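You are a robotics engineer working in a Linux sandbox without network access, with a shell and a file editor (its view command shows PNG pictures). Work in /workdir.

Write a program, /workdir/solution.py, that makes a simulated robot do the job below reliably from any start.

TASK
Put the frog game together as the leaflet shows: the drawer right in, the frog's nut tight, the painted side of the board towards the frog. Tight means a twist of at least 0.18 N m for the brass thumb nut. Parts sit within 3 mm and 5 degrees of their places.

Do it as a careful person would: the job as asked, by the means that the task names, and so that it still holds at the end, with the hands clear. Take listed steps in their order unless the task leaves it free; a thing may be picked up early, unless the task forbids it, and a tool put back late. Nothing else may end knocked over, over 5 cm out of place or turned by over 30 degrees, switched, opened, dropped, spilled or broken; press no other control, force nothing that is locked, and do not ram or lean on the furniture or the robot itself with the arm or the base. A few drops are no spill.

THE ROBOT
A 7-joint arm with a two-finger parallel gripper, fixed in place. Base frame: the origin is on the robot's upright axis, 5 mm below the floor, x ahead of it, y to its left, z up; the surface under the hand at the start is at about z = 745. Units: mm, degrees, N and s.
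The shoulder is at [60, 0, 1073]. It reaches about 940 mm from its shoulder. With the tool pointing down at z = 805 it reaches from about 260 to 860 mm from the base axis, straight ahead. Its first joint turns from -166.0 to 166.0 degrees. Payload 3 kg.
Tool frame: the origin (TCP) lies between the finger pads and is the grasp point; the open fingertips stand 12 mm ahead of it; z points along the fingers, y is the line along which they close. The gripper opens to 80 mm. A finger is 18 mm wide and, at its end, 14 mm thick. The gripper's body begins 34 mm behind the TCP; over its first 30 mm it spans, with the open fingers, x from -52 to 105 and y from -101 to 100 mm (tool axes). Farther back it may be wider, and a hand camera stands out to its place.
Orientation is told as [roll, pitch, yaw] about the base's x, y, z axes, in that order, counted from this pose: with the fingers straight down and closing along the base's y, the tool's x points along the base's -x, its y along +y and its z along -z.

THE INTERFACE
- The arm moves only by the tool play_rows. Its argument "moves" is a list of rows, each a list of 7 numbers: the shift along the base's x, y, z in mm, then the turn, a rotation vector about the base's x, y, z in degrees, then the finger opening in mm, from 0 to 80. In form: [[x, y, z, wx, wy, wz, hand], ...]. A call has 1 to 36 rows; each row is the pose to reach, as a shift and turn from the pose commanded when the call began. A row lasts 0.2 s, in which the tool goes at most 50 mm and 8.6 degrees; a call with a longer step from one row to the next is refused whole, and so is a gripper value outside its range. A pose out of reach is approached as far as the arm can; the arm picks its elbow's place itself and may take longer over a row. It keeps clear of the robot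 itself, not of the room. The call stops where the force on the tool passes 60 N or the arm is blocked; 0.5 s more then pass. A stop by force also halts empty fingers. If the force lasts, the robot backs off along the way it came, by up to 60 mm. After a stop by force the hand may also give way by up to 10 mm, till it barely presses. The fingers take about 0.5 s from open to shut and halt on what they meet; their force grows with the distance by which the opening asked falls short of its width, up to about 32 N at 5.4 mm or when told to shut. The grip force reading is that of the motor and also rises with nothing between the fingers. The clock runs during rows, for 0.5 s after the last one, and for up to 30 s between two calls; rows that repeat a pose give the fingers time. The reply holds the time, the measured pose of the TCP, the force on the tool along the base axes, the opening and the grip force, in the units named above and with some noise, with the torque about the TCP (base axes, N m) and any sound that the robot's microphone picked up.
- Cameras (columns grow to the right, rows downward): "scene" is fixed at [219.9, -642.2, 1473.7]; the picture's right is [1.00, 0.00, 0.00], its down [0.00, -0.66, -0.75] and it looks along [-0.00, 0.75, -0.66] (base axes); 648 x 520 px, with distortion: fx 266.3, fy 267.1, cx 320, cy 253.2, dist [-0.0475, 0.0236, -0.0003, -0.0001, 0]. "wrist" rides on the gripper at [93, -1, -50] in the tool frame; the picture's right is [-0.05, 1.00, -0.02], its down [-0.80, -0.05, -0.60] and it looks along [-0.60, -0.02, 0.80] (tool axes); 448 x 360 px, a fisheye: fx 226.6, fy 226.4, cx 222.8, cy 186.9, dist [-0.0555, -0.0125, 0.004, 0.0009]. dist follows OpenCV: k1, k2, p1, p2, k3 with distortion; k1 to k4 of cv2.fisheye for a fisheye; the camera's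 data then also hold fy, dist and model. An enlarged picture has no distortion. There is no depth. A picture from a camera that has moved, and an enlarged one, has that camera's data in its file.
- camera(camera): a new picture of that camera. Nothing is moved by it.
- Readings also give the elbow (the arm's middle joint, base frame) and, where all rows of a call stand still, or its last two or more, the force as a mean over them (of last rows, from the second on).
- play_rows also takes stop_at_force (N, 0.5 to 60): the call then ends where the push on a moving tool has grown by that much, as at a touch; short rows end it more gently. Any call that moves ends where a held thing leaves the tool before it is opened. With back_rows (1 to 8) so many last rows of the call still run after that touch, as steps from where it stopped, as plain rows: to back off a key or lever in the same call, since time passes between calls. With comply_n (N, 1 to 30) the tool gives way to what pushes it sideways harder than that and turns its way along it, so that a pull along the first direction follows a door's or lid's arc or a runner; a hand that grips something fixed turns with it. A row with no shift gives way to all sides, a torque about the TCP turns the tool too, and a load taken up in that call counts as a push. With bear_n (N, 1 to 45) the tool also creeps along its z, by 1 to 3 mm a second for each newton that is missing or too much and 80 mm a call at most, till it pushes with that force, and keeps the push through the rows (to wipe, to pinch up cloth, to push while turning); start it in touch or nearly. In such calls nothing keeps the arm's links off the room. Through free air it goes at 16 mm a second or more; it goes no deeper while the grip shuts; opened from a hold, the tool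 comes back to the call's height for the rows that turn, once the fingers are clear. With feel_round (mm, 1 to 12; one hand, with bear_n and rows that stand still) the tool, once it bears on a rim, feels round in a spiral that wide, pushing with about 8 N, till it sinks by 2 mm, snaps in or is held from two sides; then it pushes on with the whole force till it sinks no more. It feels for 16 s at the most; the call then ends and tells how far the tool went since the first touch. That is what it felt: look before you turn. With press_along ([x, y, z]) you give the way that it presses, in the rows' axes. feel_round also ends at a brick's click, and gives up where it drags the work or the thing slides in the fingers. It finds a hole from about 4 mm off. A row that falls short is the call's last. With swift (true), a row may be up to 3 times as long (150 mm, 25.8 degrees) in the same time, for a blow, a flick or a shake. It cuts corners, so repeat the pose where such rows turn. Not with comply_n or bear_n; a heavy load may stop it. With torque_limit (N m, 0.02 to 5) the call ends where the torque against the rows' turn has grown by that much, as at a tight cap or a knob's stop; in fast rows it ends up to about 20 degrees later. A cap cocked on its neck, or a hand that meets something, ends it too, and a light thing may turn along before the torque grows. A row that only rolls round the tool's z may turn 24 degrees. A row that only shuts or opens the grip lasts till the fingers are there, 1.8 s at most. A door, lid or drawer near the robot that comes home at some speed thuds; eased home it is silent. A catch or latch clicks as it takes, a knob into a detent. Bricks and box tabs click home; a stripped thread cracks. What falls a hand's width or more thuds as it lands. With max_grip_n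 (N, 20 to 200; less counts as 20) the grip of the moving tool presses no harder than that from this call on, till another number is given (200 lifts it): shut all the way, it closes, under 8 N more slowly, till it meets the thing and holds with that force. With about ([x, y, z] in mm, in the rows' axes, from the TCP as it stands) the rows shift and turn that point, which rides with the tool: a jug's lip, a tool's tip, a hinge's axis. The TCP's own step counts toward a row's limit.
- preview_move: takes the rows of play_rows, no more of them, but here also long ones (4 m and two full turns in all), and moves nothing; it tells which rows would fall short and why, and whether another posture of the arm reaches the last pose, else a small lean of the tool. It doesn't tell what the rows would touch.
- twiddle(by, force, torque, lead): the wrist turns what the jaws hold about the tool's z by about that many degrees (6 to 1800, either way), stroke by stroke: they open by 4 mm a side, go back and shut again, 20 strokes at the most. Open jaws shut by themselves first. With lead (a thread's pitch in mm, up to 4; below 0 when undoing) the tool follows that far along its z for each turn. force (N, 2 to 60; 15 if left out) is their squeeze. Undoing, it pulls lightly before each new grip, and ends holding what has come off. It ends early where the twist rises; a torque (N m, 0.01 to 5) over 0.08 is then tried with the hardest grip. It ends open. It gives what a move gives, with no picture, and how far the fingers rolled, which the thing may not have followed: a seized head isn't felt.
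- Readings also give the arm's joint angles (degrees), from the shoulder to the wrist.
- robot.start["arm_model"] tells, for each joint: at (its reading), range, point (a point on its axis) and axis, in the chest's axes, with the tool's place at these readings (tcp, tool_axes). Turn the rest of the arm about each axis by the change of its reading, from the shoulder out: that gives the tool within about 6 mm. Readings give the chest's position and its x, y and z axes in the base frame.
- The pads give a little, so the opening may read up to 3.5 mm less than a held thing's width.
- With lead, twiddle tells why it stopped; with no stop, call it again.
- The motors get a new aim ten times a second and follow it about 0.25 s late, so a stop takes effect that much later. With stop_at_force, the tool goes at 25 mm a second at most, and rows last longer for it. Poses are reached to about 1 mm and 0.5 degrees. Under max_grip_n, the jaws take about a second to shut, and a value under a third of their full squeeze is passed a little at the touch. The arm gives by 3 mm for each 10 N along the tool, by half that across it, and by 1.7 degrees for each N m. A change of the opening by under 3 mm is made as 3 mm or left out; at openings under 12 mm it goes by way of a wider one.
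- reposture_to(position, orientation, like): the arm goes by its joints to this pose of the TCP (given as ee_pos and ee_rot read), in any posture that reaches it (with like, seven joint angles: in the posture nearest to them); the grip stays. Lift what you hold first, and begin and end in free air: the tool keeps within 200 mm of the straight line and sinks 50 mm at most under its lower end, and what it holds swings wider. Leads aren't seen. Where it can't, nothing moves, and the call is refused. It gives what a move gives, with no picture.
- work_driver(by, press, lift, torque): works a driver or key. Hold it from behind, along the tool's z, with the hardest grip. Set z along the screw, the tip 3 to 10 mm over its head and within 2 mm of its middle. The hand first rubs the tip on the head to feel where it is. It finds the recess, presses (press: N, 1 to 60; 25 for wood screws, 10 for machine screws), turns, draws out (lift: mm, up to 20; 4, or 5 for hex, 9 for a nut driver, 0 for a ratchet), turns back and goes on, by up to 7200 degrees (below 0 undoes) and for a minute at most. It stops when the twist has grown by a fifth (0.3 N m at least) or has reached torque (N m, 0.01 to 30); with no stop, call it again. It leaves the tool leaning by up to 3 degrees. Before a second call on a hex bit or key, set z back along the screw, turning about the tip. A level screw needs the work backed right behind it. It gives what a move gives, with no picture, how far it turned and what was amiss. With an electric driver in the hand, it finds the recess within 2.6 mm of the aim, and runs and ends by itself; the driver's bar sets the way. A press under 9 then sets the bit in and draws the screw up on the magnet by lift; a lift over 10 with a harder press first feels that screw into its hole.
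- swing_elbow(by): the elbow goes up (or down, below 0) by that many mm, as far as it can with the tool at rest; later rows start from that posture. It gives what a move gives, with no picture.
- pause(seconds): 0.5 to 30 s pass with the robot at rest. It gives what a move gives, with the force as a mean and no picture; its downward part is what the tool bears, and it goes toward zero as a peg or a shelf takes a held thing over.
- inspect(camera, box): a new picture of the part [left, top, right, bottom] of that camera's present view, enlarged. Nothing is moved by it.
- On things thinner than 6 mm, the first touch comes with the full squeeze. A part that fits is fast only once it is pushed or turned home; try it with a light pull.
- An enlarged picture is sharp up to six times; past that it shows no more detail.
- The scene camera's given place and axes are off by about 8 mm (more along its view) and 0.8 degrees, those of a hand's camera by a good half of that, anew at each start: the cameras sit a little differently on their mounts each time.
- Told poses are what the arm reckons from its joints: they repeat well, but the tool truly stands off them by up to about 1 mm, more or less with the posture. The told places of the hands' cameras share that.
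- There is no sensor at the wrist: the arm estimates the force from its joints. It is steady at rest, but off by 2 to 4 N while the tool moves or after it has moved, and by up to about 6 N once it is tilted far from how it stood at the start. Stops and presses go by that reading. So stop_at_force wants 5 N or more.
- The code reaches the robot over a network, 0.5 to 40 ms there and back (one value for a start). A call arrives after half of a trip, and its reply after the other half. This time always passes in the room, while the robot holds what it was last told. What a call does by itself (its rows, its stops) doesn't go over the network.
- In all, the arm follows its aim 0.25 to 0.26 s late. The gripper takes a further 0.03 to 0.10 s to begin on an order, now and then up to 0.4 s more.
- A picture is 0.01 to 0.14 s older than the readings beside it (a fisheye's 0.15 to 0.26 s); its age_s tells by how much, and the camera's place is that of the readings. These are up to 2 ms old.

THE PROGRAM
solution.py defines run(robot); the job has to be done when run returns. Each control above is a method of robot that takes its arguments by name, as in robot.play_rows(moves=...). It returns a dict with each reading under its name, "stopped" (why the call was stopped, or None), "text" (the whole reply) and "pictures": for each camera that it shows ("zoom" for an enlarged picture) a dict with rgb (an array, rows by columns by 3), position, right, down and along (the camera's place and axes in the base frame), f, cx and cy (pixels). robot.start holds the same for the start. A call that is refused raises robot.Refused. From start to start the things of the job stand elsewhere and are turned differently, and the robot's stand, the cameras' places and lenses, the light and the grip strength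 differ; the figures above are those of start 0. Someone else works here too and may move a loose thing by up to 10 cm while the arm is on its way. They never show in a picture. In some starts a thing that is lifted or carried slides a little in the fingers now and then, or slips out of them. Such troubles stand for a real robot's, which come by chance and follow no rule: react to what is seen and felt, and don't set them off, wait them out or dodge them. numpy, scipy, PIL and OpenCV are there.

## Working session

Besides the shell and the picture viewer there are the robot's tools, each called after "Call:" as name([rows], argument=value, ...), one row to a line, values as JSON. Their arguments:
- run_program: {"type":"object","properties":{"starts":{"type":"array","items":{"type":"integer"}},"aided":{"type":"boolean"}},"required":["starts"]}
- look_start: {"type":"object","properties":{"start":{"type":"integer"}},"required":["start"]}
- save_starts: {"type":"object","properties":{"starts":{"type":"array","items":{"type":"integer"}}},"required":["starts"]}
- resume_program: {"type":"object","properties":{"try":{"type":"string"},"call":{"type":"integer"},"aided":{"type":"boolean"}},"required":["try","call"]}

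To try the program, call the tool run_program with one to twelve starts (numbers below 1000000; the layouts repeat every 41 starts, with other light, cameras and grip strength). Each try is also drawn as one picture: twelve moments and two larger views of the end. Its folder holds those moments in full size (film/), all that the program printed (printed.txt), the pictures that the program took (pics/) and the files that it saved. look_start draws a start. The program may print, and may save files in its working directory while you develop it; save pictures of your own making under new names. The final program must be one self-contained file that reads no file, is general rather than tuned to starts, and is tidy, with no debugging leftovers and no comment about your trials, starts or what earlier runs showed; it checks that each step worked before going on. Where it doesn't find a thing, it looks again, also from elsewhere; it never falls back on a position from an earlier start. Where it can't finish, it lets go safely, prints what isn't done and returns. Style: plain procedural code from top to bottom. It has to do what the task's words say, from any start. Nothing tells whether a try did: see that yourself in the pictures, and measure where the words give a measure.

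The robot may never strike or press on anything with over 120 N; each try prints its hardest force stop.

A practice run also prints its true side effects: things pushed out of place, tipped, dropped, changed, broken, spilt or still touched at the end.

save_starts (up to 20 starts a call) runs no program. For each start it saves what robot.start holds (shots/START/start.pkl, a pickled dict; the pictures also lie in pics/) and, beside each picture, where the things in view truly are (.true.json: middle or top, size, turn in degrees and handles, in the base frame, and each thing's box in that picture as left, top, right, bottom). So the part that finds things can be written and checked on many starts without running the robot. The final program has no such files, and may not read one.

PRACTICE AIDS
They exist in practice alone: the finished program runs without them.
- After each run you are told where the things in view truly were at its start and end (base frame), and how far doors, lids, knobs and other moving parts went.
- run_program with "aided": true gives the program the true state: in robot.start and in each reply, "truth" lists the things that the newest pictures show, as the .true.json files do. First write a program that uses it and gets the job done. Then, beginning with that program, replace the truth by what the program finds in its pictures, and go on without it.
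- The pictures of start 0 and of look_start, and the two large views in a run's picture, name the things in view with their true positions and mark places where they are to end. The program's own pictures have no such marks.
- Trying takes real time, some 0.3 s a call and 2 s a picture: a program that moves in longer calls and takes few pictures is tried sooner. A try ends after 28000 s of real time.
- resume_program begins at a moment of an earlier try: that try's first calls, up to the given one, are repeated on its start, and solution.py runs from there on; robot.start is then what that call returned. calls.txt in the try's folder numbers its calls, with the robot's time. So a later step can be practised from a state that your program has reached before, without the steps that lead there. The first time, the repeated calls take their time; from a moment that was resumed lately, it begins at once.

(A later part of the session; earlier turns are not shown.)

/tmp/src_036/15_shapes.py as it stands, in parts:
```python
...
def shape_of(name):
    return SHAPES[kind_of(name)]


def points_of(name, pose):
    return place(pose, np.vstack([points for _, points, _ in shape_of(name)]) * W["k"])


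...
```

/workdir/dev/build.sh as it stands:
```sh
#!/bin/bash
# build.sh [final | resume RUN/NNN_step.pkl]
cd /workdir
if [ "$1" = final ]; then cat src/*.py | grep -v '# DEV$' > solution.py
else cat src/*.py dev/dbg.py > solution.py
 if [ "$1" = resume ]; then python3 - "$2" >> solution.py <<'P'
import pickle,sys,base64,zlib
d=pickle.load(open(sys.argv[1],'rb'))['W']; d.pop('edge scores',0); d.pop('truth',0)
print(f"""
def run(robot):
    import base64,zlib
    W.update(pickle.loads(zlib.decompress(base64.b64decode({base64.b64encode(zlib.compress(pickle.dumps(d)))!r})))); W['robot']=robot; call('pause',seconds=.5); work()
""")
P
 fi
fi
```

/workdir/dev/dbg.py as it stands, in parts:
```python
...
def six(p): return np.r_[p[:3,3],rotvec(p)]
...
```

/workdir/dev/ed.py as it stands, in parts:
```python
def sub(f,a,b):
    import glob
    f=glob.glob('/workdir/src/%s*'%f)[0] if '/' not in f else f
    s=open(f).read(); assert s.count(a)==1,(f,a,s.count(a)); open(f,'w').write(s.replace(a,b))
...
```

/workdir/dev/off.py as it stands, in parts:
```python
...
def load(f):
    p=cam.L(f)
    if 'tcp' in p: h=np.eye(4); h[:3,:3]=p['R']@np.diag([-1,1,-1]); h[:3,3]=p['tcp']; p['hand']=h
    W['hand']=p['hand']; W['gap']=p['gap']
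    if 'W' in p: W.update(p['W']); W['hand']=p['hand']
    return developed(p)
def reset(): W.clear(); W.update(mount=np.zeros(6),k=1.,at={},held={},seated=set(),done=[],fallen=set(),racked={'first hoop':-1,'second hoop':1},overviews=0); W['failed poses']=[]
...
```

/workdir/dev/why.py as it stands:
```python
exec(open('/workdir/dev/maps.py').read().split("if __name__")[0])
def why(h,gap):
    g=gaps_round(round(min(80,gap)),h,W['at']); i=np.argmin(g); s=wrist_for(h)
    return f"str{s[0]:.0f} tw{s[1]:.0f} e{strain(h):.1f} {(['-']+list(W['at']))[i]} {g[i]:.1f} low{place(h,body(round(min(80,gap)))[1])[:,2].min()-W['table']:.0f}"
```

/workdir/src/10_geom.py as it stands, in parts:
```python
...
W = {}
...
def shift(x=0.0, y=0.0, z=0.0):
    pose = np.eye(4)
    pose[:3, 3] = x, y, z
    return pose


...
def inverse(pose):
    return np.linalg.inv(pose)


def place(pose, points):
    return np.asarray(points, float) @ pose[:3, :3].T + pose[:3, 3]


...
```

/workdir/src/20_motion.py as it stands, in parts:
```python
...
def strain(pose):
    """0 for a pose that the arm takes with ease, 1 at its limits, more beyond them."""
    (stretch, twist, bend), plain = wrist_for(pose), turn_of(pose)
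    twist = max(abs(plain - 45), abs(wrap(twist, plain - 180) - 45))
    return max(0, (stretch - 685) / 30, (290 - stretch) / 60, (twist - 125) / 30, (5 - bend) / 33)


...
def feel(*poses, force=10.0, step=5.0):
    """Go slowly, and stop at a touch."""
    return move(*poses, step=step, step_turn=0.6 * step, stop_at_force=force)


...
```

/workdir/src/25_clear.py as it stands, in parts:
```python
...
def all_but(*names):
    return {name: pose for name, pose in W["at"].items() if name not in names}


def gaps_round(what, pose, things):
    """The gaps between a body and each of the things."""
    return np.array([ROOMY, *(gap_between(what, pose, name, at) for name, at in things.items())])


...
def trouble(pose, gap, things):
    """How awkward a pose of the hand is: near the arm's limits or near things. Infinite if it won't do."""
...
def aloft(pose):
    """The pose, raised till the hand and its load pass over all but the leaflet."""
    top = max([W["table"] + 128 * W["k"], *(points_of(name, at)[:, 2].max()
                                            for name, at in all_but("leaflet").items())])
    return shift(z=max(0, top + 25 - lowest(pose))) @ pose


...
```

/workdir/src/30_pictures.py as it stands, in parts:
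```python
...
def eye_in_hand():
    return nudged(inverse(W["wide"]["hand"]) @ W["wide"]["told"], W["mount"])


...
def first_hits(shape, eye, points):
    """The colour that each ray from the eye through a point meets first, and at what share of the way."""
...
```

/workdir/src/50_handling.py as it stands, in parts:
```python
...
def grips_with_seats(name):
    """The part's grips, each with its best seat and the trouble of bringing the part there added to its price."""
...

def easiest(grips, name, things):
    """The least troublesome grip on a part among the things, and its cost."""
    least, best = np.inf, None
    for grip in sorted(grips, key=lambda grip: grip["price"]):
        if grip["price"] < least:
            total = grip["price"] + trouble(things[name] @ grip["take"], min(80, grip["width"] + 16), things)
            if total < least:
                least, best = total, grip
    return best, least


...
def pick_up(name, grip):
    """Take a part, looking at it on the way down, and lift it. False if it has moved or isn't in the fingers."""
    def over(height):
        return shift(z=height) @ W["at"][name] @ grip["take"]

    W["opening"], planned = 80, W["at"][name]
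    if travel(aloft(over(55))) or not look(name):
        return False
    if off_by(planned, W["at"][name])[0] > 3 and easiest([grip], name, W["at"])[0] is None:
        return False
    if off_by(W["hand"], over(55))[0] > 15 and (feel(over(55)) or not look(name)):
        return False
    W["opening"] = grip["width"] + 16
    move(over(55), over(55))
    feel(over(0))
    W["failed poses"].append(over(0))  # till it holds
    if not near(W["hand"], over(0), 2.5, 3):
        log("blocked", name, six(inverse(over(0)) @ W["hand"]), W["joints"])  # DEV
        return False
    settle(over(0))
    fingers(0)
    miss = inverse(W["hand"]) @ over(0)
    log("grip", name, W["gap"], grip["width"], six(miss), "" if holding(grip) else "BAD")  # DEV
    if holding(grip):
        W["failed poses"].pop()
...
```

View /tmp/a.png

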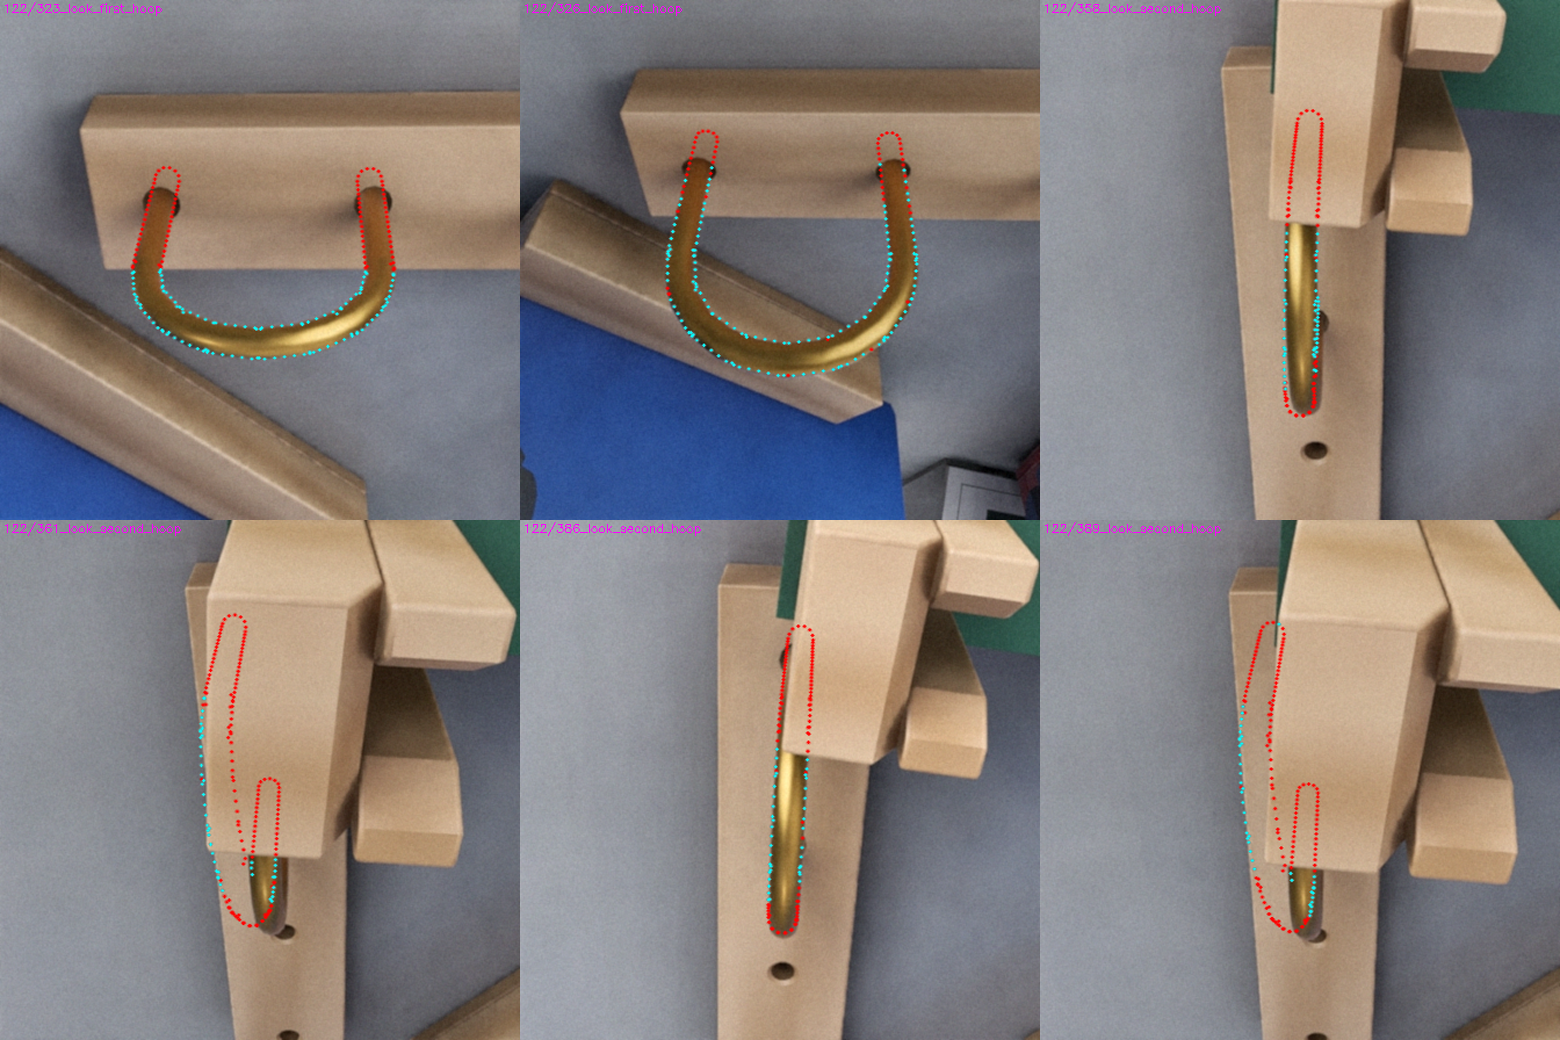

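```bash
cd /workdir && cat src/25_clear.py src/20_motion.py; cat dev/off.py dev/ed.py
```

```text
# ---------------------------------------------------------------- keeping clear

ROOMY = 20.0  # gaps are measured up to this width


@lru_cache
def body(what):
    """For a thing's name, or the hand's finger gap: its shape, points along its edges and its bounds."""
    shape = shape_of(what) if isinstance(what, str) else hand_shape(what)
    skin = np.vstack([np.linspace(a, b, int(np.linalg.norm(b - a) / 6) + 2) for _, points, hull in shape
                      for face in hull.simplices for a, b in combinations(points[face], 2)])
    skin = skin[np.unique(skin.round(), axis=0, return_index=True)[1]]
    return shape, skin, (skin.max(0) + skin.min(0)) / 2, np.ptp(skin, axis=0) / 2 + ROOMY


def gap_between(a, pose_a, b, pose_b):
    """The gap between two bodies; below zero where they overlap."""
    pair = [(*body(what), pose @ np.diag([W["k"] if isinstance(what, str) else 1] * 3 + [1]))
            for what, pose in ((a, pose_a), (b, pose_b))]
    (*_, middle_a, half_a, pose_a), (*_, middle_b, half_b, pose_b) = pair
    gap, apart = ROOMY, np.linalg.norm(place(pose_a, middle_a) - place(pose_b, middle_b))
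    if apart < np.linalg.norm(half_a) + np.linalg.norm(half_b):
        for (shape, _, middle, half, pose), (_, skin, _, _, other) in (pair, pair[::-1]):
            points = place(inverse(pose) @ other, skin)
            points = points[(np.abs(points - middle) < half).all(1)]
            for _, _, hull in shape if len(points) else []:
                gap = min(gap, (points @ hull.equations[:, :3].T + hull.equations[:, 3]).max(1).min())
    return gap


def all_but(*names):
    return {name: pose for name, pose in W["at"].items() if name not in names}


def gaps_round(what, pose, things):
    """The gaps between a body and each of the things."""
    return np.array([ROOMY, *(gap_between(what, pose, name, at) for name, at in things.items())])


def lowest(pose):
    """The height of the lowest point of the hand at a pose, with what it holds."""
    points = [place(pose, body(80)[1])] + [points_of(name, pose @ held) for name, held in W["held"].items()]
    return np.vstack(points)[:, 2].min()


def over_table(pose, gap):
    return place(pose, body(round(gap))[1])[:, 2].min() > W["table"] + 0.5


def trouble(pose, gap, things):
    """How awkward a pose of the hand is: near the arm's limits or near things. Infinite if it won't do."""
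    effort = max(strain(pose), strain(shift(z=150) @ pose) - 0.3 if tilt_of(pose) > 22 else 0)
    if effort > 1 or not over_table(pose, gap):
        return np.inf
    gaps = gaps_round(round(gap), pose, things)
    failures = sum(near(pose, other, 10, 9) for other in W["failed poses"])
    return 6 * effort ** 2 + 30 * failures + np.sum(12 / gaps - 12 / ROOMY) if gaps.min() > 0.8 else np.inf


def aloft(pose):
    """The pose, raised till the hand and its load pass over all but the leaflet."""
    top = max([W["table"] + 128 * W["k"], *(points_of(name, at)[:, 2].max()
                                            for name, at in all_but("leaflet").items())])
    return shift(z=max(0, top + 25 - lowest(pose))) @ pose


def way_to(goal):
    """The way up, over the things and down to a pose."""
    height = max(aloft(shift(z=-500) @ pose)[2, 3] for pose in (W["hand"], goal))
    load = [(80, np.eye(4)), *W["held"].items()]
    for more, pull in product((0, 60, 120, 180), (0, 70, 140)):
        path = arc(W["hand"], goal, height + more, pull)
        if all(gaps_round(what, pose @ held, W["at"]).min() > 15 for pose in path[:-1] for what, held in load):
            break
    return path


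def unflip_wrist():
    """A nearly straight wrist may flip over, which bars most moves. Go by the joints to an easy posture, high up."""
    move(shift(z=100) @ aloft(W["hand"]))
    away = float(bearing(W["hand"][:3, 3]))
    return call("reposture_to", position=polar(away, 450, W["table"] + 400).tolist(), orientation=[0, 0, away],
                like=[away, -10, 0, 120, 0, 70, 0])["stopped"]


def travel(goal):
    """Go over the things to a pose. Returns why the arm stopped early, or None."""
    stopped = move(*way_to(goal))
    if not stopped and not near(W["hand"], goal, 6, 3): log("SHORT", np.array(off_by(W["hand"], goal)), W["joints"])  # DEV
    if not stopped and not near(W["hand"], goal, 6, 3) and abs(W["joints"][4]) > 90:
        stopped = unflip_wrist() or move(*way_to(goal))
    return stopped or (None if near(W["hand"], goal, 100, 10) else "out of reach")


# ---------------------------------------------------------------- moving the arm

SHOULDER = np.array([60.0, 0.0, 1073.0])


def call(control, **arguments):
    """Use a control of the robot and keep its readings."""
    reply = getattr(W["robot"], control)(**arguments)
    if "ee_pos" in reply:
        W["hand"] = shift(*reply["ee_pos"])
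        W["hand"][:3, :3] = Rotation.from_euler("xyz", reply["ee_rot"], degrees=True).as_matrix()
        W["gap"], W["joints"] = reply["finger_gap"], reply["joint angles"]
        W["joints"], W["force"], W["torque"] = reply["joint angles"], np.array(reply["wrist_force"]), np.array(reply["wrist_torque"])  # DEV
    return reply


def bearing(point):
    return heading(point[:2] - SHOULDER[:2])


def radius(point):
    return np.linalg.norm(point[:2] - SHOULDER[:2])


def polar(angle, distance, z):
    return np.array([*(SHOULDER + distance * turn(z=angle)[:3, 0])[:2], z])


def wrist_for(pose):
    """For a pose of the hand: how far the wrist is from the shoulder, how far it twists and how far it bends."""
    flange, up = place(pose, [0, 0, 207]), pose[:3, 2]
    forearm = homeward = unit((SHOULDER - flange) * [1, 1, 0])
    for _ in range(4):
        across = forearm - up * (forearm @ up)
        side = np.copysign(1, across @ homeward)
        slack = max(0, 0.45 - np.linalg.norm(across))  # with the wrist nearly straight, the elbow swings instead
        inward = unit(side * across + slack * unit(homeward - up * (homeward @ up)))
        line = SHOULDER - flange - 88 * inward
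        stretch, line = np.linalg.norm(line), unit(line)
        bend = np.arccos(min((stretch ** 2 + 393 ** 2 - 327 ** 2) / (2 * stretch * 393), 1)) + 0.21
        forearm = np.cos(bend) * line + np.sin(bend) * unit(Z - line * line[2])
    return stretch, wrap(-heading(-inward @ pose[:3, :3]), -135), side * np.degrees(np.arccos(min(forearm @ up, 1)))


def turn_of(pose):
    """The hand's turn about the upright, counted from its bearing."""
    return wrap(heading([pose[0, 0] + pose[1, 1], pose[1, 0] - pose[0, 1]]) - bearing(pose[:3, 3]), -135)


def strain(pose):
    """0 for a pose that the arm takes with ease, 1 at its limits, more beyond them."""
    (stretch, twist, bend), plain = wrist_for(pose), turn_of(pose)
    twist = max(abs(plain - 45), abs(wrap(twist, plain - 180) - 45))
    return max(0, (stretch - 685) / 30, (290 - stretch) / 60, (twist - 125) / 30, (5 - bend) / 33)


def between(a, b, step, step_turn):
    """Evenly spaced poses on the straight way from a to b."""
    way, spin = b[:3, 3] - a[:3, 3], rotvec(b @ inverse(a))
    n = int(max(np.linalg.norm(way) / step, np.linalg.norm(spin) / step_turn)) + 1
    return [shift(*(a[:3, 3] + way * t)) @ turn(*(spin * t)) @ shift(*-a[:3, 3]) @ a
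            for t in np.arange(1, n + 1) / n]


def play(rows, **options):
    moves = [[*map(float, row), float(np.clip(W["opening"], 0, 80))] for row in rows]
    return call("play_rows", moves=moves, **options)["stopped"]


def move(*poses, step=40.0, step_turn=7.5, **options):
    """Go through the poses in straight lines. Returns why the arm stopped early, or None."""
    path = [W["hand"]]
    for pose in poses:
        path += between(path[-1], pose, step, step_turn)
    for first in range(1, len(path), 36):
        start = path[first - 1]
        rows = [[*(p[:3, 3] - start[:3, 3]), *rotvec(p @ inverse(start))] for p in path[first:first + 36]]
        stopped = play(rows, **options)
        if stopped:
            return stopped
    return None


def feel(*poses, force=10.0, step=5.0):
    """Go slowly, and stop at a touch."""
    return move(*poses, step=step, step_turn=0.6 * step, stop_at_force=force)


def off_by(a, b):
    return np.linalg.norm(a[:3, 3] - b[:3, 3]), np.linalg.norm(rotvec(a @ inverse(b)))


def near(a, b, distance, angle):
    return np.less(off_by(a, b), (distance, angle)).all()


def settle(pose):
    """Go to a pose close by, and take out what the joints' friction leaves of the way."""
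    move(pose, step=5, step_turn=3)
    for _ in range(3):
        if near(W["hand"], pose, 0.45, 0.35) or not near(W["hand"], pose, 10, 5):
            break
        play([0.7 * np.r_[pose[:3, 3] - W["hand"][:3, 3], rotvec(pose @ inverse(W["hand"]))]])


def fingers(opening):
    W["opening"] = opening
    play([np.zeros(6)] * 2)


def arc(a, b, height, pull=0.0):
    """A way from a up to the height, round the robot (pull mm nearer to it) and down to b."""
    def polar_form(pose):
        away, twist = bearing(pose[:3, 3]), turn_of(pose)
        lean = rotvec(turn(z=-away) @ pose @ turn(z=-twist))
        return np.r_[away, radius(pose[:3, 3]), max(pose[2, 3], height), twist, lean]

    start, end, path = polar_form(a), polar_form(b), []
    change = np.abs(end - start)
    spin = abs(end[0] + end[3] - start[0] - start[3]) + np.linalg.norm(change[4:])
    n = int(max((change[0] * 13 + change[1] + change[2] + 3 * pull) / 38, spin / 7)) + 1
    for away, distance, z, twist, *lean in np.linspace(start, end, n + 1):
        distance -= pull * np.sin(np.pi * len(path) / n)
        pose = upright(*polar(away, distance, z), away) @ turn(*lean) @ turn(z=twist)
        path.append(shift(*(-max(0, wrist_for(pose)[0] - 715) * turn(z=away)[:3, 0])) @ pose)
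    return path + [b]


import sys,glob,pickle,time; sys.path.insert(0,'/workdir/dev')
import cam
for f in sorted(glob.glob('/workdir/src/*.py')): exec(compile(open(f).read(),f,'exec'))
exec(open('/workdir/dev/dbg.py').read())
np.set_printoptions(precision=2,suppress=True,linewidth=170)
def load(f):
    p=cam.L(f)
    if 'tcp' in p: h=np.eye(4); h[:3,:3]=p['R']@np.diag([-1,1,-1]); h[:3,3]=p['tcp']; p['hand']=h
    W['hand']=p['hand']; W['gap']=p['gap']
    if 'W' in p: W.update(p['W']); W['hand']=p['hand']
    return developed(p)
def reset(): W.clear(); W.update(mount=np.zeros(6),k=1.,at={},held={},seated=set(),done=[],fallen=set(),racked={'first hoop':-1,'second hoop':1},overviews=0); W['failed poses']=[]
NM={'frog game case':('case',(0,0,9.5)),'scoring drawer':('drawer',(0,0,-22.25)),'green frog':('frog',(-17,5.6,-29.3)),'paddle wheel':('wheel',(0,0,0)),'painted back board':('board',(0,0,-60)),'brass thumb nut':('nut',(0,0,-7)),'brass hoop':('hoop',(0,0,-32.4))}
def truth(s):
    T=cam.truth(s%41); k=T[0]['size'][0]/250; o={}; hs=[]
    for t in T:
        if t['name'] in NM:
            n,d=NM[t['name']]; o[n]=upright(*t['centre'],t['yaw'])@shift(*np.array(d)*k)
            if n=='hoop': hs.append(o[n])
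    if len(hs)==2: o['rack']=upright(*(hs[0][:2,3]+hs[1][:2,3])/2,T[0]['foot_top_z'][0],yaw_of(hs[0]))
    return o,k,T[0]['foot_top_z'][0]
def draw(pic,name,pose,im=None,reach=1):
    im=pic['rgb'].copy() if im is None else im
    o=outline_of(pic,name,pose); e=find_edges(pic,o,pose,reach)
    for pts,c in ((project(pic,place(pose,o[0])),(255,0,0)),(project(pic,place(pose,e[0])),(0,255,255))):
        for q in pts:
            if np.abs(q).max()<5000: cv2.circle(im,tuple((q*8).round().astype(int).tolist()),7,c,-1,cv2.LINE_AA,3)
    return im
def sub(f,a,b):
    import glob
    f=glob.glob('/workdir/src/%s*'%f)[0] if '/' not in f else f
    s=open(f).read(); assert s.count(a)==1,(f,a,s.count(a)); open(f,'w').write(s.replace(a,b))
def func(f,name,new):
    import glob,re
    f=glob.glob('/workdir/src/%s*'%f)[0]
    s=open(f).read(); m=re.search(r'^def %s\(.*?(?=\n\n\n|\Z)'%name,s,re.S|re.M); assert m,name
    open(f,'w').write(s[:m.start()]+new.strip('\n')+(s[m.end():] or '\n') if new else s[:m.start()]+s[m.end()+3:])
```

```bash
cd /workdir && cat src/60_room.py; cat src/10_geom.py
```

```text
# ---------------------------------------------------------------- making room

def zones():
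    """Rectangles in the case's frame that have to be free of things higher than a height: the case itself,
    the drawer's way in, the hand that brings it, and the hand over the seats."""
    k, past = W["k"], 1000 * ("drawer" in W["seated"])
    return [(125 * k, -80 * k, 80 * k, -9), (113 * k + 6, -243 * k - 22, 0, past - 9),
            (37.5 * k + 101, -161.5 * k - 150, -80 * k, past + 60), (80 * k + 104, -110, 20 * k + 105, 115 * k)]


def plan_room():
    """The cheapest way to slide the case to where the work can be done: its poses along the way (just the
    present one if it may stay) and the small parts that have to be moved first."""
    def gaps(names, zone, *more):
        half, front, back, height = zone
        points = np.vstack([*(place(at[name], body(name)[1] * k) for name in names), *more, [9e3, 0, 9e3]])
        points = points[points[:, 2] > W["table"] + height]
        points = points[np.unique((points[:, :2] / 8).round(), axis=0, return_index=True)[1]]
        result = []
        for frame in frames:
            (px, py, _), (sx, sy, _) = (np.float32(np.moveaxis(v @ frame[:3, :3], -1, 0)) for v in (points, spots))
            result.append(np.maximum(np.abs(px - sx[..., None]) - np.float32(half),
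                                     np.abs(py - sy[..., None] - np.float32(front + back) / 2)
                                     - np.float32(back - front) / 2).min(-1))
        return np.array(result)

    def everywhere(point):
        return np.array([spots + place(frame, point) for frame in frames])

    def pinch(gap, wanted, price):
        return price * ramp(gap, wanted, 0) ** 2 + 40 * np.maximum(0, -gap)

    def grasp(name, case_pose):
        grips = loose_grips(name) if upset(name) else grips_of(name)
        return easiest(grips, name, {**all_but("drawer", *W["seated"]), "case": case_pose})

    at, k, case = all_but("case", *W["seated"]), W["k"], W["at"]["case"]
    frames = [turn(z=yaw_of(case) + a) for a in range(-200, 201, 5)]
    spots, here = level_grid(case[:3, 3], 18, 10), (40, 18, 18)
    small = [name for name in ("wheel", "frog", "nut") if name in at]
    fixed = [name for name in at if name not in (*small, "drawer")]
    outline, way_in, *hand_zones = zones()

    passing = gaps(set(at) - set(small), outline)
    inland = -np.max([overhang(everywhere(corner)) for corner in corners((-125, 125), (-80, 80), [0]) * k], 0)
    toll = pinch(passing, 22, 8) + pinch(inland, 15, 3)
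    stay = pinch(passing, 60, 12) + pinch(inland - 5, 20, 15) + pinch(gaps(fixed, way_in), 20, 20)
    stay += sum(pinch(gaps(fixed, zone), 20, 12) for zone in hand_zones)
    swept, barring = ({name: gaps([name], zone) for name in small} for zone in (outline, way_in))
    for name in small:
        toll += 3 * (swept[name] < 14)
        stay += 22 * ramp(np.minimum(barring[name], swept[name] - 10), 15, 3) + 8 * ramp(swept[name], 60, 10)
    for name in (set(at) & set(SEATS)) - {"drawer"}:
        grip, ease = grasp(name, shift(z=-999))
        if grasp(name, case)[1] > ease + 50:  # the case has to make way for the hand
            hand = place(at[name] @ grip["take"], body(80)[1])
            stay += pinch(gaps([], outline, hand[hand[:, 2] < W["table"] + 130 * k]), 20, 20)
            toll += 300 * (gaps([name], outline) < min(14, gaps([name], outline)[here]))
    way_out, board = (everywhere(point)[..., :2] - SHOULDER[:2] for point in ((0, -210 * k, 0), (0, 67.5 * k, 0)))
    stay += pinch(235 - np.abs(np.linalg.norm(way_out, axis=-1) - 545), 50, 15)
    stay += pinch(790 - np.linalg.norm(board, axis=-1), 50, 15)
    twist = np.reshape([yaw_of(frame) for frame in frames], (-1, 1, 1)) - heading(np.moveaxis(board, -1, 0))
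    if "board" in at:  # it can't be put down for a new grip, so one grip has to do at both ends
        grips = grips_of("board")
        starts = [min(300, easiest([g for g in grips if side * g["hold"][1, 1] > 0], "board", all_but("case"))[1])
                  for side in (1, -1)]
        stay += np.min([start - min(starts) + pinch(150 - np.abs(wrap(twist + yaw - 45)), 20, 15)
                        for start, yaw in zip(starts, (0, 180))], 0)

    steps = corners(*[(-1, 0, 1)] * 3).astype(int)
    lengths = np.linalg.norm(steps, axis=1)
    cost = np.full(toll.shape, 1e6)
    cost[here] = 0
    for _ in range(70):
        cost = np.minimum(cost, ndimage.grey_erosion(cost, structure=-lengths.reshape(3, 3, 3)) + toll)
    total = 0.5 * cost + stay + 25 * (cost > 0)
    nodes = [np.unravel_index(np.argmin(total), total.shape)]
    log("room", total.min(), stay[nodes[0]], stay[here])  # DEV
    while nodes[0] != here:
        before = np.clip(nodes[0] + steps, 0, np.array(cost.shape) - 1)
        nodes.insert(0, tuple(before[np.argmin(cost[tuple(before.T)] + lengths + 1e6 * (lengths == 0))]))
    path = [shift(*spots[row, column]) @ frames[i] for i, row, column in nodes]
    return path, [name for name in small
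                  if barring[name][nodes[-1]] < 3 or grasp(name, path[-1])[1] > grasp(name, case)[1] + 50
                  or any(swept[name][node] < min(14, swept[name][here]) for node in nodes)]


def slide_case(path):
    """Slide the case along the path, as far as one grip goes, with the fingers in two holes of its deck."""
    def reach(grip):
        troubles = [trouble(pose @ grip, 65 * k, all_but("case", *W["seated"])) for pose in path] + [np.inf]
        return np.argmax(np.isinf(troubles))

    k, case, W["opening"] = W["k"], W["at"]["case"], 80
    grip = max((shift(-80 * k, -12.5 * k, 1) @ turn(y=13) @ turn(z=yaw) for yaw in (0, 180)), key=reach)
    path = path[:reach(grip)]
    log("slide", len(path), yaw_of(grip))  # DEV
    if len(path) < 2 or travel(aloft(case @ grip)) or not look("case") or off_by(case, W["at"]["case"])[0] > 6:
        return False
    fingers(65 * k - 14.5)
    if feel(shift(z=25) @ W["at"]["case"] @ grip, W["at"]["case"] @ grip):
        return False
    fingers(0)
    log("in holes", W["gap"] / k)  # DEV
    if abs(W["gap"] - 39 * k) > 6:
        return False
    raised = [shift(z=5) @ pose @ grip for pose in path]  # flat on its feet, the case would dig in
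    stopped = feel(*raised, path[-1] @ grip, force=30, step=2.5)
    log("slid", stopped, W["gap"] / k, W["force"], W["torque"])  # DEV
    note("case", upright(*(W["hand"] @ inverse(grip))[:2, 3], case[2, 3], yaw_of(W["hand"] @ inverse(grip))))
    let_go()
    fingers(80)
    return look("case") and not stopped


def make_room():
    """Clear the drawer's way into the case, and the hand's way to the parts."""
    for _ in range(8):
        path, in_the_way = plan_room()
        if in_the_way:
            plan = plan_laying(in_the_way[0], path)
            done = plan and set_aside(in_the_way[0], *plan)
        elif len(path) > 1:
            done = slide_case(path)
        else:
            return True
        if not done:
            break
    return False


"""Put the frog game together: drawer, frog, thumb nut, paddle wheel, hoops, back board.

Poses are 4 x 4 matrices in the base frame (mm). The parts' shapes are given for a
case 250 mm wide; W["k"] is the measured scale of the game at hand.
"""
from contextlib import suppress
from functools import lru_cache
from itertools import combinations, product

import cv2
import numpy as np
from scipy import ndimage
from scipy.spatial import ConvexHull, KDTree
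from scipy.spatial.transform import Rotation

# What is known, filled in as the job goes on. "hand", "gap" and "joints" are the newest readings, "opening" is the gap
# asked for. "at" has the things' poses, "held" a part's pose in the hand, "mount" the camera's error on its mount.
W = {}
X, Y, Z = np.eye(3)


# ---------------------------------------------------------------- geometry

def shift(x=0.0, y=0.0, z=0.0):
    pose = np.eye(4)
    pose[:3, 3] = x, y, z
    return pose


def turn(x=0.0, y=0.0, z=0.0):
    """The pose of a rotation vector, in degrees."""
    pose = np.eye(4)
    pose[:3, :3] = cv2.Rodrigues(np.radians([x, y, z], dtype=float))[0]
    return pose


def upright(x, y, z, yaw):
    return shift(x, y, z) @ turn(z=yaw)


def nudged(pose, six):
    """The pose after a shift and a turn in its own axes."""
    return pose @ shift(*six[:3]) @ turn(*six[3:6])


def inverse(pose):
    return np.linalg.inv(pose)


def place(pose, points):
    return np.asarray(points, float) @ pose[:3, :3].T + pose[:3, 3]


def rotvec(pose):
    return Rotation.from_matrix(pose[:3, :3]).as_rotvec(degrees=True)


def heading(v):
    return np.degrees(np.arctan2(v[1], v[0]))


def yaw_of(pose):
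    return heading(pose[:3, 0])


def tilt_of(pose):
    return np.degrees(np.arccos(np.clip(pose[2, 2], -1, 1)))


def wrap(angle, low=-180.0):
    return (angle - low) % 360 + low


def unit(v):
    return v / (np.linalg.norm(v, axis=-1, keepdims=True) + 1e-12)


def corners(xs, ys, zs):
    return np.array([[x, y, z] for x in xs for y in ys for z in zs], float)
```

```bash
cd /workdir && cat > /tmp/t.py <<'E'
exec(open('/workdir/dev/off.py').read())
reset(); d=pickle.load(open('runs/044_start122/355_step_second_hoop.pkl','rb')); W.update(d['W'])
print(W.keys())
W['wide']=load('runs/044_start122/355_step_second_hoop.pkl')
def shown(name, hand):
    eye, points = (hand @ eye_in_hand())[:3, 3], points_of(name, W["at"][name])
    shares = [first_hits(shape_of(other), *(place(inverse(pose), p) / W["k"] for p in (eye, points)))[1] for other, pose in all_but(name).items()]
    return np.mean(np.min(shares, 0) > 1)
print(eye_in_hand())
n='second hoop'
for g in grips_with_seats(n):
    h=W['at'][n]@g['take']
    print(six(g['take']),round(g['price'],1), easiest([g],n,W['at'])[1], round(strain(h),2), gaps_round(round(g['width']+16),h,W['at']).min().round(1), shown(n,aloft(shift(z=55)@h)), shown(n,shift(z=55)@h))
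E
python3 /tmp/t.py; cat dev/dbg.py
```

```text
dict_keys(['mount', 'k', 'at', 'held', 'seated', 'done', 'fallen', 'racked', 'overviews', 'failed poses', 'aided', 'opening', 'table', 'hand', 'gap', 'joints', 'force', 'torque', 'n', 'wide cast', 'zoom cast', 'score', 'middle', 'leaf scores', 'scores', 'rack yaw', 'edge scores', 'top', 'taken from', 'wide'])
[[  0.01   0.85   0.53 -88.43]
 [  1.     0.01  -0.04   5.45]
 [ -0.04   0.53  -0.85  39.28]
 [  0.     0.     0.     1.  ]]
[  0.     0.    34.58 -28.19 -28.19 -86.76] inf inf 0 -4.7 0.9 0.9
[  0.     0.    34.58 -18.82 -18.82 -88.56] 18.5 inf 0 -8.1 0.9 0.9
[  0.     0.    34.58  -9.42  -9.42 -89.64] 9.8 inf 0 -18.2 0.9 0.9
[  0.     0.    34.58   0.     0.   -90.  ] 7.7 inf 0 -21.9 0.9 0.9
[  0.     0.    34.58   9.42   9.42 -89.64] 8.9 inf 0 -22.2 0.9 0.9
[  0.     0.    34.58  18.82  18.82 -88.56] 12.6 inf 0 -21.0 0.9 0.9
[  0.     0.    34.58  28.19  28.19 -86.76] 19.1 inf 0.44 -12.6 0.9 0.9
[  0.     0.    34.58  28.19 -28.19  86.76] inf inf 1.51 -12.6 0.9 0.9
[  0.     0.    34.58  18.82 -18.82  88.56] 18.5 inf 1.51 -21.0 0.9 0.9
[ 0.    0.   34.58  9.42 -9.42 89.64] 9.8 inf 1.51 -22.2 0.9 0.9
[ 0.    0.   34.58  0.    0.   90.  ] 7.7 inf 1.51 -21.9 0.9 0.9
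[ 0.    0.   34.58 -9.42  9.42 89.64] 8.9 inf 2.0 -18.2 0.9 0.9
[  0.     0.    34.58 -18.82  18.82  88.56] 12.6 inf 2.74 -8.1 0.9 0.9
[  0.     0.    34.58 -28.19  28.19  86.76] 19.1 inf 3.48 -4.7 0.9 0.9
[ -1.22   0.    61.65   0.   -24.     0.  ] 20.0 20.884734163249238 0 8.2 0.9 0.9
[ -0.62   0.    61.84   0.   -12.     0.  ] 16.3 18.035344942966596 0 7.9 0.9 0.9
[ 0.    0.   61.91  0.    0.    0.  ] 15.0 inf 0 -2.2 0.9 0.9
[ 0.62  0.   61.84  0.   12.    0.  ] 16.2 inf 0 -11.0 0.9 0.9
[ 1.22  0.   61.65  0.   24.    0.  ] 20.0 inf 0 -14.2 0.9 0.9
[  1.22  -0.    61.65  37.42  -0.   176.07] 20.0 inf 0.52 -7.3 0.30416666666666664 0.0
[  0.62  -0.    61.84  18.82  -0.   179.01] 16.3 20.51137363644903 0 3.0 0.6 0.0
[  0.     0.    61.91   0.     0.   180.  ] 15.0 17.735673722717713 0 4.9 0.7 0.5
[ -0.62   0.    61.84 -18.82   0.   179.01] 16.2 17.9809891631342 0 8.2 0.9 0.7
[ -1.22   0.    61.65 -37.42   0.   176.07] 20.0 20.92693861783917 0 8.2 0.9 0.9
import pickle
np.set_printoptions(precision=2,suppress=True,linewidth=200)
def six(p): return np.r_[p[:3,3],rotvec(p)]
def log(*a):
    t=' '.join(f'{x:.2f}' if isinstance(x,(float,np.floating)) else str(x) for x in a)
    if 'robot' in W: open('log.txt','a').write(f"[{W.get('n',0)}] {t}\n")
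    else: print(t)
def scene(P,rad,name):
    if 'sc' not in W: W['sc']=W['robot'].start['pictures'].get('scene') or call('camera',camera='scene')['pictures']['scene']
    pic=W['sc']; d=np.asarray(P,float)-pic['position']; x,y,z=d@pic['right'],d@pic['down'],d@pic['along']
    u,v=x/z,y/z; k=pic['dist']; r2=u*u+v*v; g=1+k[0]*r2+k[1]*r2**2; u,v=pic['cx']+pic['f']*u*g,pic['cy']+pic['f']*v*g; h=pic['f']*rad/z
    try: cv2.imwrite(name+'.png',call('inspect',camera='scene',box=[float(x) for x in (u-h*1.25,v-h,u+h*1.25,v+h)])['pictures']['zoom']['rgb'][:,:,::-1])
    except W['robot'].Refused as e: print(e)
def state(): 
    import copy
    d={k:copy.deepcopy(v) for k,v in W.items() if k not in ('robot','wide','sc')}
    if 'wide' in W: d['wide']={k:v for k,v in W['wide'].items() if k not in('like','image','clear')}; d['wide']['rgb']=np.zeros((360,448,0))
    return d
def dump(pic,name,*things,old=None,quality=None,pivot=None):
    if 'robot' not in W: return
    name=f"{W['n']:03d}_{name}".replace(' ','_')
    if old is not None:
        f=old if pivot is None else pivot; log(name,six(inverse(f)@things[0][1]@inverse(old)@f),quality)
    d={k:v for k,v in pic.items() if k not in('like','image','clear')}; d['gap']=W['gap']; d['things']=things; d['old']=old; d['W']=state()
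    pickle.dump(d,open(name+'.pkl','wb'))
_call=call
def call(control,**a):
    r=_call(control,**a); W['n']=W.get('n',0)+1
    if r.get('truth'): W['truth']=r['truth']
    extra=[l for l in r['text'].split('\n') if l.startswith(('sound','heard','note'))]
    if r['stopped'] or extra: log(control,str(r['stopped'])[:110],extra,W['hand'][:3,3],W['force'],'gap',W['gap'],'j',W['joints'][2],W['joints'][6])
    return r
DROPS=['drawer','frog','nut','wheel','first hoop','board']
if 'run' in globals() and '__file__' in globals() and 'cam' not in globals() or 'cam' not in globals():
    _run,_pick_up,_work=run,pick_up,work
    def run(robot):
        W['aided']=bool(robot.start.get('truth')); _run(robot)
    def pick_up(name,grip):
        ok=_pick_up(name,grip)
        if ok and W.get('aided') and name in DROPS and name not in W.setdefault('dropped',[]):
            W['dropped'].append(name); rng=np.random.default_rng(int(W['hand'][0,3]*10)); h=rng.uniform(0,130); d=unit(W['at']['case'][:3,3]-W['hand'][:3,3])*max(0,h-90)
            log('DROP',name,h+30); move(shift(d[0],d[1],h)@W['hand'])
            call('play_rows',moves=[[0,0,0,0,0,0,float(min(80,W['gap']+4))],[0,0,0,0,0,0,float(min(80,W['gap']+4))],[0,0,25,0,0,0,float(min(80,W['gap']+4))]]); fingers(0)
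        return ok
    def work():
        if not W.get('aided'): return _work()
        for name in SEATS:
            for _ in range(4*(name not in W['done'])):
                dump(W["wide"], "step_" + name)
                if put_in(name): W['done'].append(name); break
                log("AMISS", name); clear_hand()
                if name=='board' and _==1: break
                find_again()
        print('not done',[n for n in SEATS if n not in W['done']])
```

```bash
cd /workdir && cp -r src src_044 && cat > /tmp/e.py <<'E'
exec(open('/workdir/dev/ed.py').read())
sub('50','''def easiest(grips, name, things):''','''def hidden(name, hand, things):
    """The share of a part that the other things hide from the camera, with the hand at a pose."""
    sight = np.vstack([(hand @ eye_in_hand())[:3, 3], points_of(name, things[name])])
    rays = {other: place(inverse(pose), sight) / W["k"] for other, pose in things.items() if other != name}
    return np.any([first_hits(shape_of(other), ends[0], ends[1:])[1] < 1 for other, ends in rays.items()], 0).mean()


def easiest(grips, name, things):''')
sub('50','''            total = grip["price"] + trouble(things[name] @ grip["take"], min(80, grip["width"] + 16), things)
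            if total < least:
''','''            hand = things[name] @ grip["take"]
            total = grip["price"] + trouble(hand, min(80, grip["width"] + 16), things)
            total += 20 * hidden(name, shift(z=55) @ hand, things) if total < least else 0
            if total < least:
''')
sub('50','''    W["opening"], planned = 80, W["at"][name]
''','''    W["opening"], planned = 80, W["at"][name]
    W["failed poses"].append(over(0))  # till it holds
''')
sub('50','''    feel(over(0))
    W["failed poses"].append(over(0))  # till it holds
''','''    feel(over(0))
''')
E
python3 /tmp/e.py && python3 /tmp/t.py | tail -10; cat dev/sim.py; sed -n 350,360p runs/044_start122/calls.txt | cut -c1-150
```

```text
[ -1.22   0.    61.65   0.   -24.     0.  ] 20.0 22.884734163249238 0 8.2 0.9 0.9
[ -0.62   0.    61.84   0.   -12.     0.  ] 16.3 20.035344942966596 0 7.9 0.9 0.9
[ 0.    0.   61.91  0.    0.    0.  ] 15.0 inf 0 -2.2 0.9 0.9
[ 0.62  0.   61.84  0.   12.    0.  ] 16.2 inf 0 -11.0 0.9 0.9
[ 1.22  0.   61.65  0.   24.    0.  ] 20.0 inf 0 -14.2 0.9 0.9
[  1.22  -0.    61.65  37.42  -0.   176.07] 20.0 inf 0.52 -7.3 0.30416666666666664 0.0
[  0.62  -0.    61.84  18.82  -0.   179.01] 16.3 40.51137363644903 0 3.0 0.6 0.0
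[  0.     0.    61.91   0.     0.   180.  ] 15.0 27.735673722717713 0 4.9 0.7 0.5
[ -0.62   0.    61.84 -18.82   0.   179.01] 16.2 23.9809891631342 0 8.2 0.9 0.7
[ -1.22   0.    61.65 -37.42   0.   176.07] 20.0 22.92693861783917 0 8.2 0.9 0.9
# sim.py pkls... : dry run of the plan with perfect sensing; reports strain/collisions along all moves
exec(open('/workdir/dev/why.py').read())
OUT=[]; IMS=[]
def log(*a):
    if a[0]=='plan': OUT.append(f"{a[1].split()[0]}:{a[2]:.0f}")
    elif a[0]=='aside': OUT.append(f"aside-{a[1]}({a[2]}:{a[3]})")
    elif a[0]=='slide': OUT.append(f"slide{a[1]}")
    elif a[0]=='AMISS': OUT.append('AMISS'); raise StopIteration
def check(h,tag):
    s=wrist_for(h)
    if s[0]>722 or abs(s[1]-45)>163 or s[0]<215 or s[2]<-33: WARN.add(f"!{tag}:"+('far' if s[0]>722 else 'near' if s[0]<215 else 'bend' if s[2]<-33 else 'twist'))
    for what,held in [(round(min(80,W['gap'])),np.eye(4)),*W['held'].items()]:
        for n,at in W['at'].items():
            if tag in('slide_case','let_go') and n in('case',*W['seated']): continue
            if isinstance(what,str) and (n=='case' and tag in('lower_in','start_drawer') or (kind_of(what),n) in(('nut','frog'),('hoop','drilled'),('board','groove'),('hoop','drawer'))): continue
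            if gap_between(what,h@held,n,at)<(-3 if not isinstance(what,str) and n==CUR[0] else 0): WARN.add(f"!{tag}:{what}-{n}")
WARN=set(); CUR=[0]
def play(rows,**o):
    import inspect
    tag=next(f.function for f in inspect.stack(0)[1:] if f.function not in('move','feel','settle','travel','fingers'))
    st=W['hand']
    if W['opening']>0: W['gap']=min(80,W['opening'])
    elif tag=='pick_up': W['gap']=CUR[1]['width']
    elif tag=='slide_case': W['gap']=40*W['k']
    elif tag=='push_drawer': W['gap']=0
    for i,r in enumerate(rows):
        W['hand']=shift(*(st[:3,3]+r[:3]))@turn(*r[3:6])@shift(*-st[:3,3])@st
        if tag=='lower_in' and W['hand'][2,3]<hand_for(CUR[0],CUR[1]['seat'])[2,3]: W['hand']=hand_for(CUR[0],CUR[1]['seat']); return 'touch'
        if tag=='put_down' and o.get('stop_at_force')==6 and W['hand'][2,3]<st[2,3]-21: return 'touch'
        if (i%3==0 or 'stop_at_force' not in o) and not(tag=='push_drawer' and o.get('stop_at_force')==25): check(W['hand'],tag)
    W['joints']=[0]*6+[-wrist_for(W['hand'])[1]]
_pick=pick_up
def pick_up(n,g): CUR[:]=n,g; return _pick(n,g)
def look(n): return True
def measure_load(n,g): return True
def call(c,**a): return {'stopped':'torque','text':''}
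def sits_right(name,w=0):
    at=W['at']; W['opening']=80; slant,distance={"drawer": (8, 230), "board": (40, 330)}.get(name, (25, 230))
    look_from(points_of({"drawer":"knob"}.get(name,name),at[name]).mean(0),distance,yaw_of(at["case"])+90+np.array([0,-30,30,-60,60]),slant); return True
def dry(label):
    OUT.clear(); WARN.clear(); t=time.time()
    im,px=canvas(W['middle'],.27); paint(im,px,W['at'])
    try: work()
    except StopIteration: pass
    im2,px=canvas(W['middle'],.27); paint(im2,px,W['at']); fr,lo,hi=W['top']
    cv2.polylines(im,[px(place(fr,[[lo[0],lo[1],0],[hi[0],lo[1],0],[hi[0],hi[1],0],[lo[0],hi[1],0]])).astype(np.int32)],True,(255,0,255)); cv2.putText(im,label,(4,14),0,.45,(0,255,255))
    IMS.extend([im,im2]); print(label,f'{time.time()-t:.0f}s',*OUT,*sorted(WARN),flush=True)
def first(s): 
    reset(); load(sorted(glob.glob(sorted(d for d in glob.glob('/workdir/runs/0[2-9]*') if int(d.split('start')[-1])%41==s and glob.glob(d+'/0*step_drawer.pkl'))[-1]+'/*step_drawer.pkl'))[0]); W['joints']=[0]*6+[-wrist_for(W['hand'])[1]]; W['seated']=set()
if __name__=='__main__':
    for s in sys.argv[1:]: first(int(s)); dry(s)
    cam.W('/tmp/a.png',cam.tile(IMS,4))
350 836.6 s play_rows
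351 838.6 s play_rows
352 839.7 s pause
353 839.7 s inspect
354 841.0 s pause
355 841.1 s inspect
356 844.7 s play_rows
357 845.7 s pause
358 845.8 s inspect
359 848.1 s play_rows
360 849.1 s pause
```

```bash
cd /workdir && nproc; dev/build.sh resume runs/044_start122/355_step_second_hoop.pkl; (seq 0 40 | OMP_NUM_THREADS=1 timeout 550 xargs -n 7 -P $(nproc) python3 dev/sim.py 2>&1 | sort -n | cut -c1-200)
```

```text
2
                                                                     ~~~~~~~~^^^^^^
                                          ~~~^^^
                     ~~~~~~~~~~~~~~~~~~~~~~~~~~~~~~~~~~~~~~~~~~~~~~~~~~~~~~~~~~~~~~~~~^^^^^^^^^^^^
                 ~~~~~~~~~~~~~~~^^^^^^^^^^^^^^^^^^^^^
                ~~~~~~~~^^^^^^^^^^^^^^^^^^^^^^^^^
             ~~~~~~~~~^^^^^^^^^^^^^
         ~~~~^^
       ~~~~~~^^^^^^
    elif not set_aside(name, *plan):
    for s in sys.argv[1:]: first(int(s)); dry(s)
    grip = choose_grip(name)
    if not (in_seat or (name == "drawer" and drawer_depth() > 10) or bring_in(name)):
    if put_in(name):
    if square or see_how_it_lies(name, W["at"][name]):
    pics.append(enlarged(around(name, guess, 25)))
    return developed(call("inspect", camera="wrist", box=[*map(float, (*low, *high))])["pictures"]["zoom"])
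    try: work()
  File "/workdir/dev/sim.py", line 43, in dry
  File "/workdir/dev/sim.py", line 51, in <module>
  File "/workdir/src/30_pictures.py", line 100, in enlarged
  File "/workdir/src/40_survey.py", line 265, in see_how_it_lies
  File "/workdir/src/50_handling.py", line 251, in set_aside
  File "/workdir/src/70_job.py", line 156, in choose_grip
  File "/workdir/src/70_job.py", line 163, in bring_in
  File "/workdir/src/70_job.py", line 230, in put_in
  File "/workdir/src/70_job.py", line 262, in work
0 11s aside-wheel(0:16) drawer:2 frog:1 nut:7 wheel:2 first:9 second:8 board:3
KeyError: 'pictures'
Traceback (most recent call last):
7 12s aside-wheel(0:16) drawer:1 aside-frog(0:16) frog:1 nut:6 wheel:1 first:10 second:9 board:19
8 9s slide4 aside-drawer(0:1) drawer:1 frog:1 nut:7 wheel:2 first:9 second:8 board:2
9 15s aside-wheel(0:16) slide23 slide4 drawer:1 frog:2 nut:7 wheel:4 first:9 second:8 board:2
10 13s aside-frog(0:16) slide9 drawer:16 frog:1 nut:7 wheel:11 first:10 second:9 board:2
11 9s slide6 drawer:8 frog:3 nut:6 wheel:3 first:12 second:13 board:2
12 10s slide15 aside-drawer(0:16) drawer:6 frog:2 nut:6 wheel:1 first:11 second:10 board:10
13 10s slide15 drawer:1 frog:1 nut:7 wheel:2 first:9 second:8 board:3
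14 8s slide16 drawer:1 frog:1 nut:7 wheel:2 first:9 second:8 board:2
15 6s drawer:1 frog:1 nut:7 wheel:1 first:12 second:10 board:2
16 9s slide10 drawer:7 frog:1 nut:7 wheel:3 first:11 second:8 board:13
17 13s aside-wheel(0:16) slide7 drawer:16 frog:2 nut:6 wheel:1 first:10 second:18 board:2
18 9s slide5 drawer:1 frog:2 nut:6 wheel:6 first:12 second:10 board:2
19 6s drawer:8 frog:1 nut:6 wheel:10 first:11 second:10 board:3
20 10s aside-wheel(0:16) drawer:7 frog:2 nut:7 wheel:3 first:9 second:8 board:2
21 9s slide8 drawer:12 frog:1 nut:7 wheel:11 first:19 second:19 board:2
22 9s slide10 drawer:1 frog:1 nut:6 wheel:7 first:10 second:9 board:2
23 7s drawer:8 frog:1 nut:7 wheel:4 first:9 second:7 board:2
24 14s aside-wheel(0:16) slide5 drawer:2 frog:1 nut:7 wheel:1 first:18 second:17 board:7
25 10s slide23 drawer:4 frog:8 nut:6 wheel:2 first:10 second:45 board:3
26 9s slide13 drawer:8 frog:1 nut:8 wheel:2 first:22 second:18 board:2
27 9s aside-wheel(0:16) drawer:5 frog:1 nut:19 wheel:1 first:12 second:10 board:4
28 9s slide11 drawer:2 frog:2 nut:6 wheel:1 first:12 second:11 board:3
29 14s aside-frog(0:16) slide37 drawer:9 frog:2 nut:6 wheel:2 first:13 second:12 board:2
30 8s slide18 drawer:2 frog:1 nut:7 wheel:3 first:9 second:8 board:2
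31 10s aside-frog(0:16) drawer:2 frog:1 nut:6 wheel:1 first:15 second:12 board:2
32 12s slide13 aside-drawer(0:16) drawer:8 frog:1 nut:6 aside-wheel(0:16) wheel:2 first:13 second:11 board:2
33 9s slide6 drawer:10 frog:1 nut:8 wheel:22 first:9 second:7 board:5
34 9s slide15 drawer:1 frog:1 nut:7 wheel:1 first:13 second:11 board:5
35 9s slide15 drawer:7 frog:2 nut:7 wheel:5 first:9 second:8 board:6
36 14s aside-frog(0:16) slide7 drawer:7 frog:1 nut:6 wheel:2 first:10 second:9 board:2
37 9s slide20 drawer:1 frog:1 nut:7 wheel:22 first:16 second:16 board:2
38 9s slide17 drawer:7 frog:1 nut:6 wheel:2 first:10 second:8 board:2
39 12s slide28 slide3 drawer:7 frog:1 nut:6 wheel:4 first:10 second:8 board:2
40 9s slide35 drawer:1 frog:2 nut:6 wheel:1 first:16 second:20 board:12
```

Call:
resume_program(try="044_start122", call=355)

```text
start 122: the program ran to its end; ended at 1073 s after 172 calls; force stops 0; side effects: none; picture: runs/045_start122/film.png
truly, at the start (base frame, mm): frog game case middle [624.0, 449.0, 800.0], turned 32.0 degrees; scoring drawer middle [456.0, 666.0, 764.0], turned 92.0 degrees; green frog middle [596.0, 188.0, 771.0], turned -87.0 degrees; paddle wheel middle [443.0, 345.0, 755.0], turned 41.0 degrees; painted back board middle [843.0, 220.0, 807.0], turned 104.0 degrees; brass hoop middle [689.0, 219.0, 780.0], turned 146.0 degrees; brass hoop middle [761.0, 171.0, 780.0], turned 146.0 degrees; brass thumb nut middle [803.0, 5.0, 750.0], turned 143.0 degrees; drilled block middle [725.0, 195.0, 751.0], turned -34.0 degrees
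truly, at the end (base frame, mm): frog game case middle [670.0, 383.0, 800.0], turned -131.0 degrees; scoring drawer middle [660.0, 391.0, 773.0], turned -131.0 degrees; green frog middle [671.0, 361.0, 838.0], turned -131.0 degrees; paddle wheel middle [636.0, 410.0, 836.0], turned -131.0 degrees; painted back board middle [718.0, 340.0, 867.0], turned -131.0 degrees; brass hoop middle [586.0, 353.0, 830.0], turned 49.0 degrees; brass hoop middle [689.0, 468.0, 830.0], turned 49.0 degrees; brass thumb nut middle [645.0, 325.0, 820.0], turned -63.0 degrees; leaflet middle [802.0, 631.0, 875.0], turned -59.0 degrees; drilled block middle [725.0, 194.0, 751.0], turned -34.0 degrees
```

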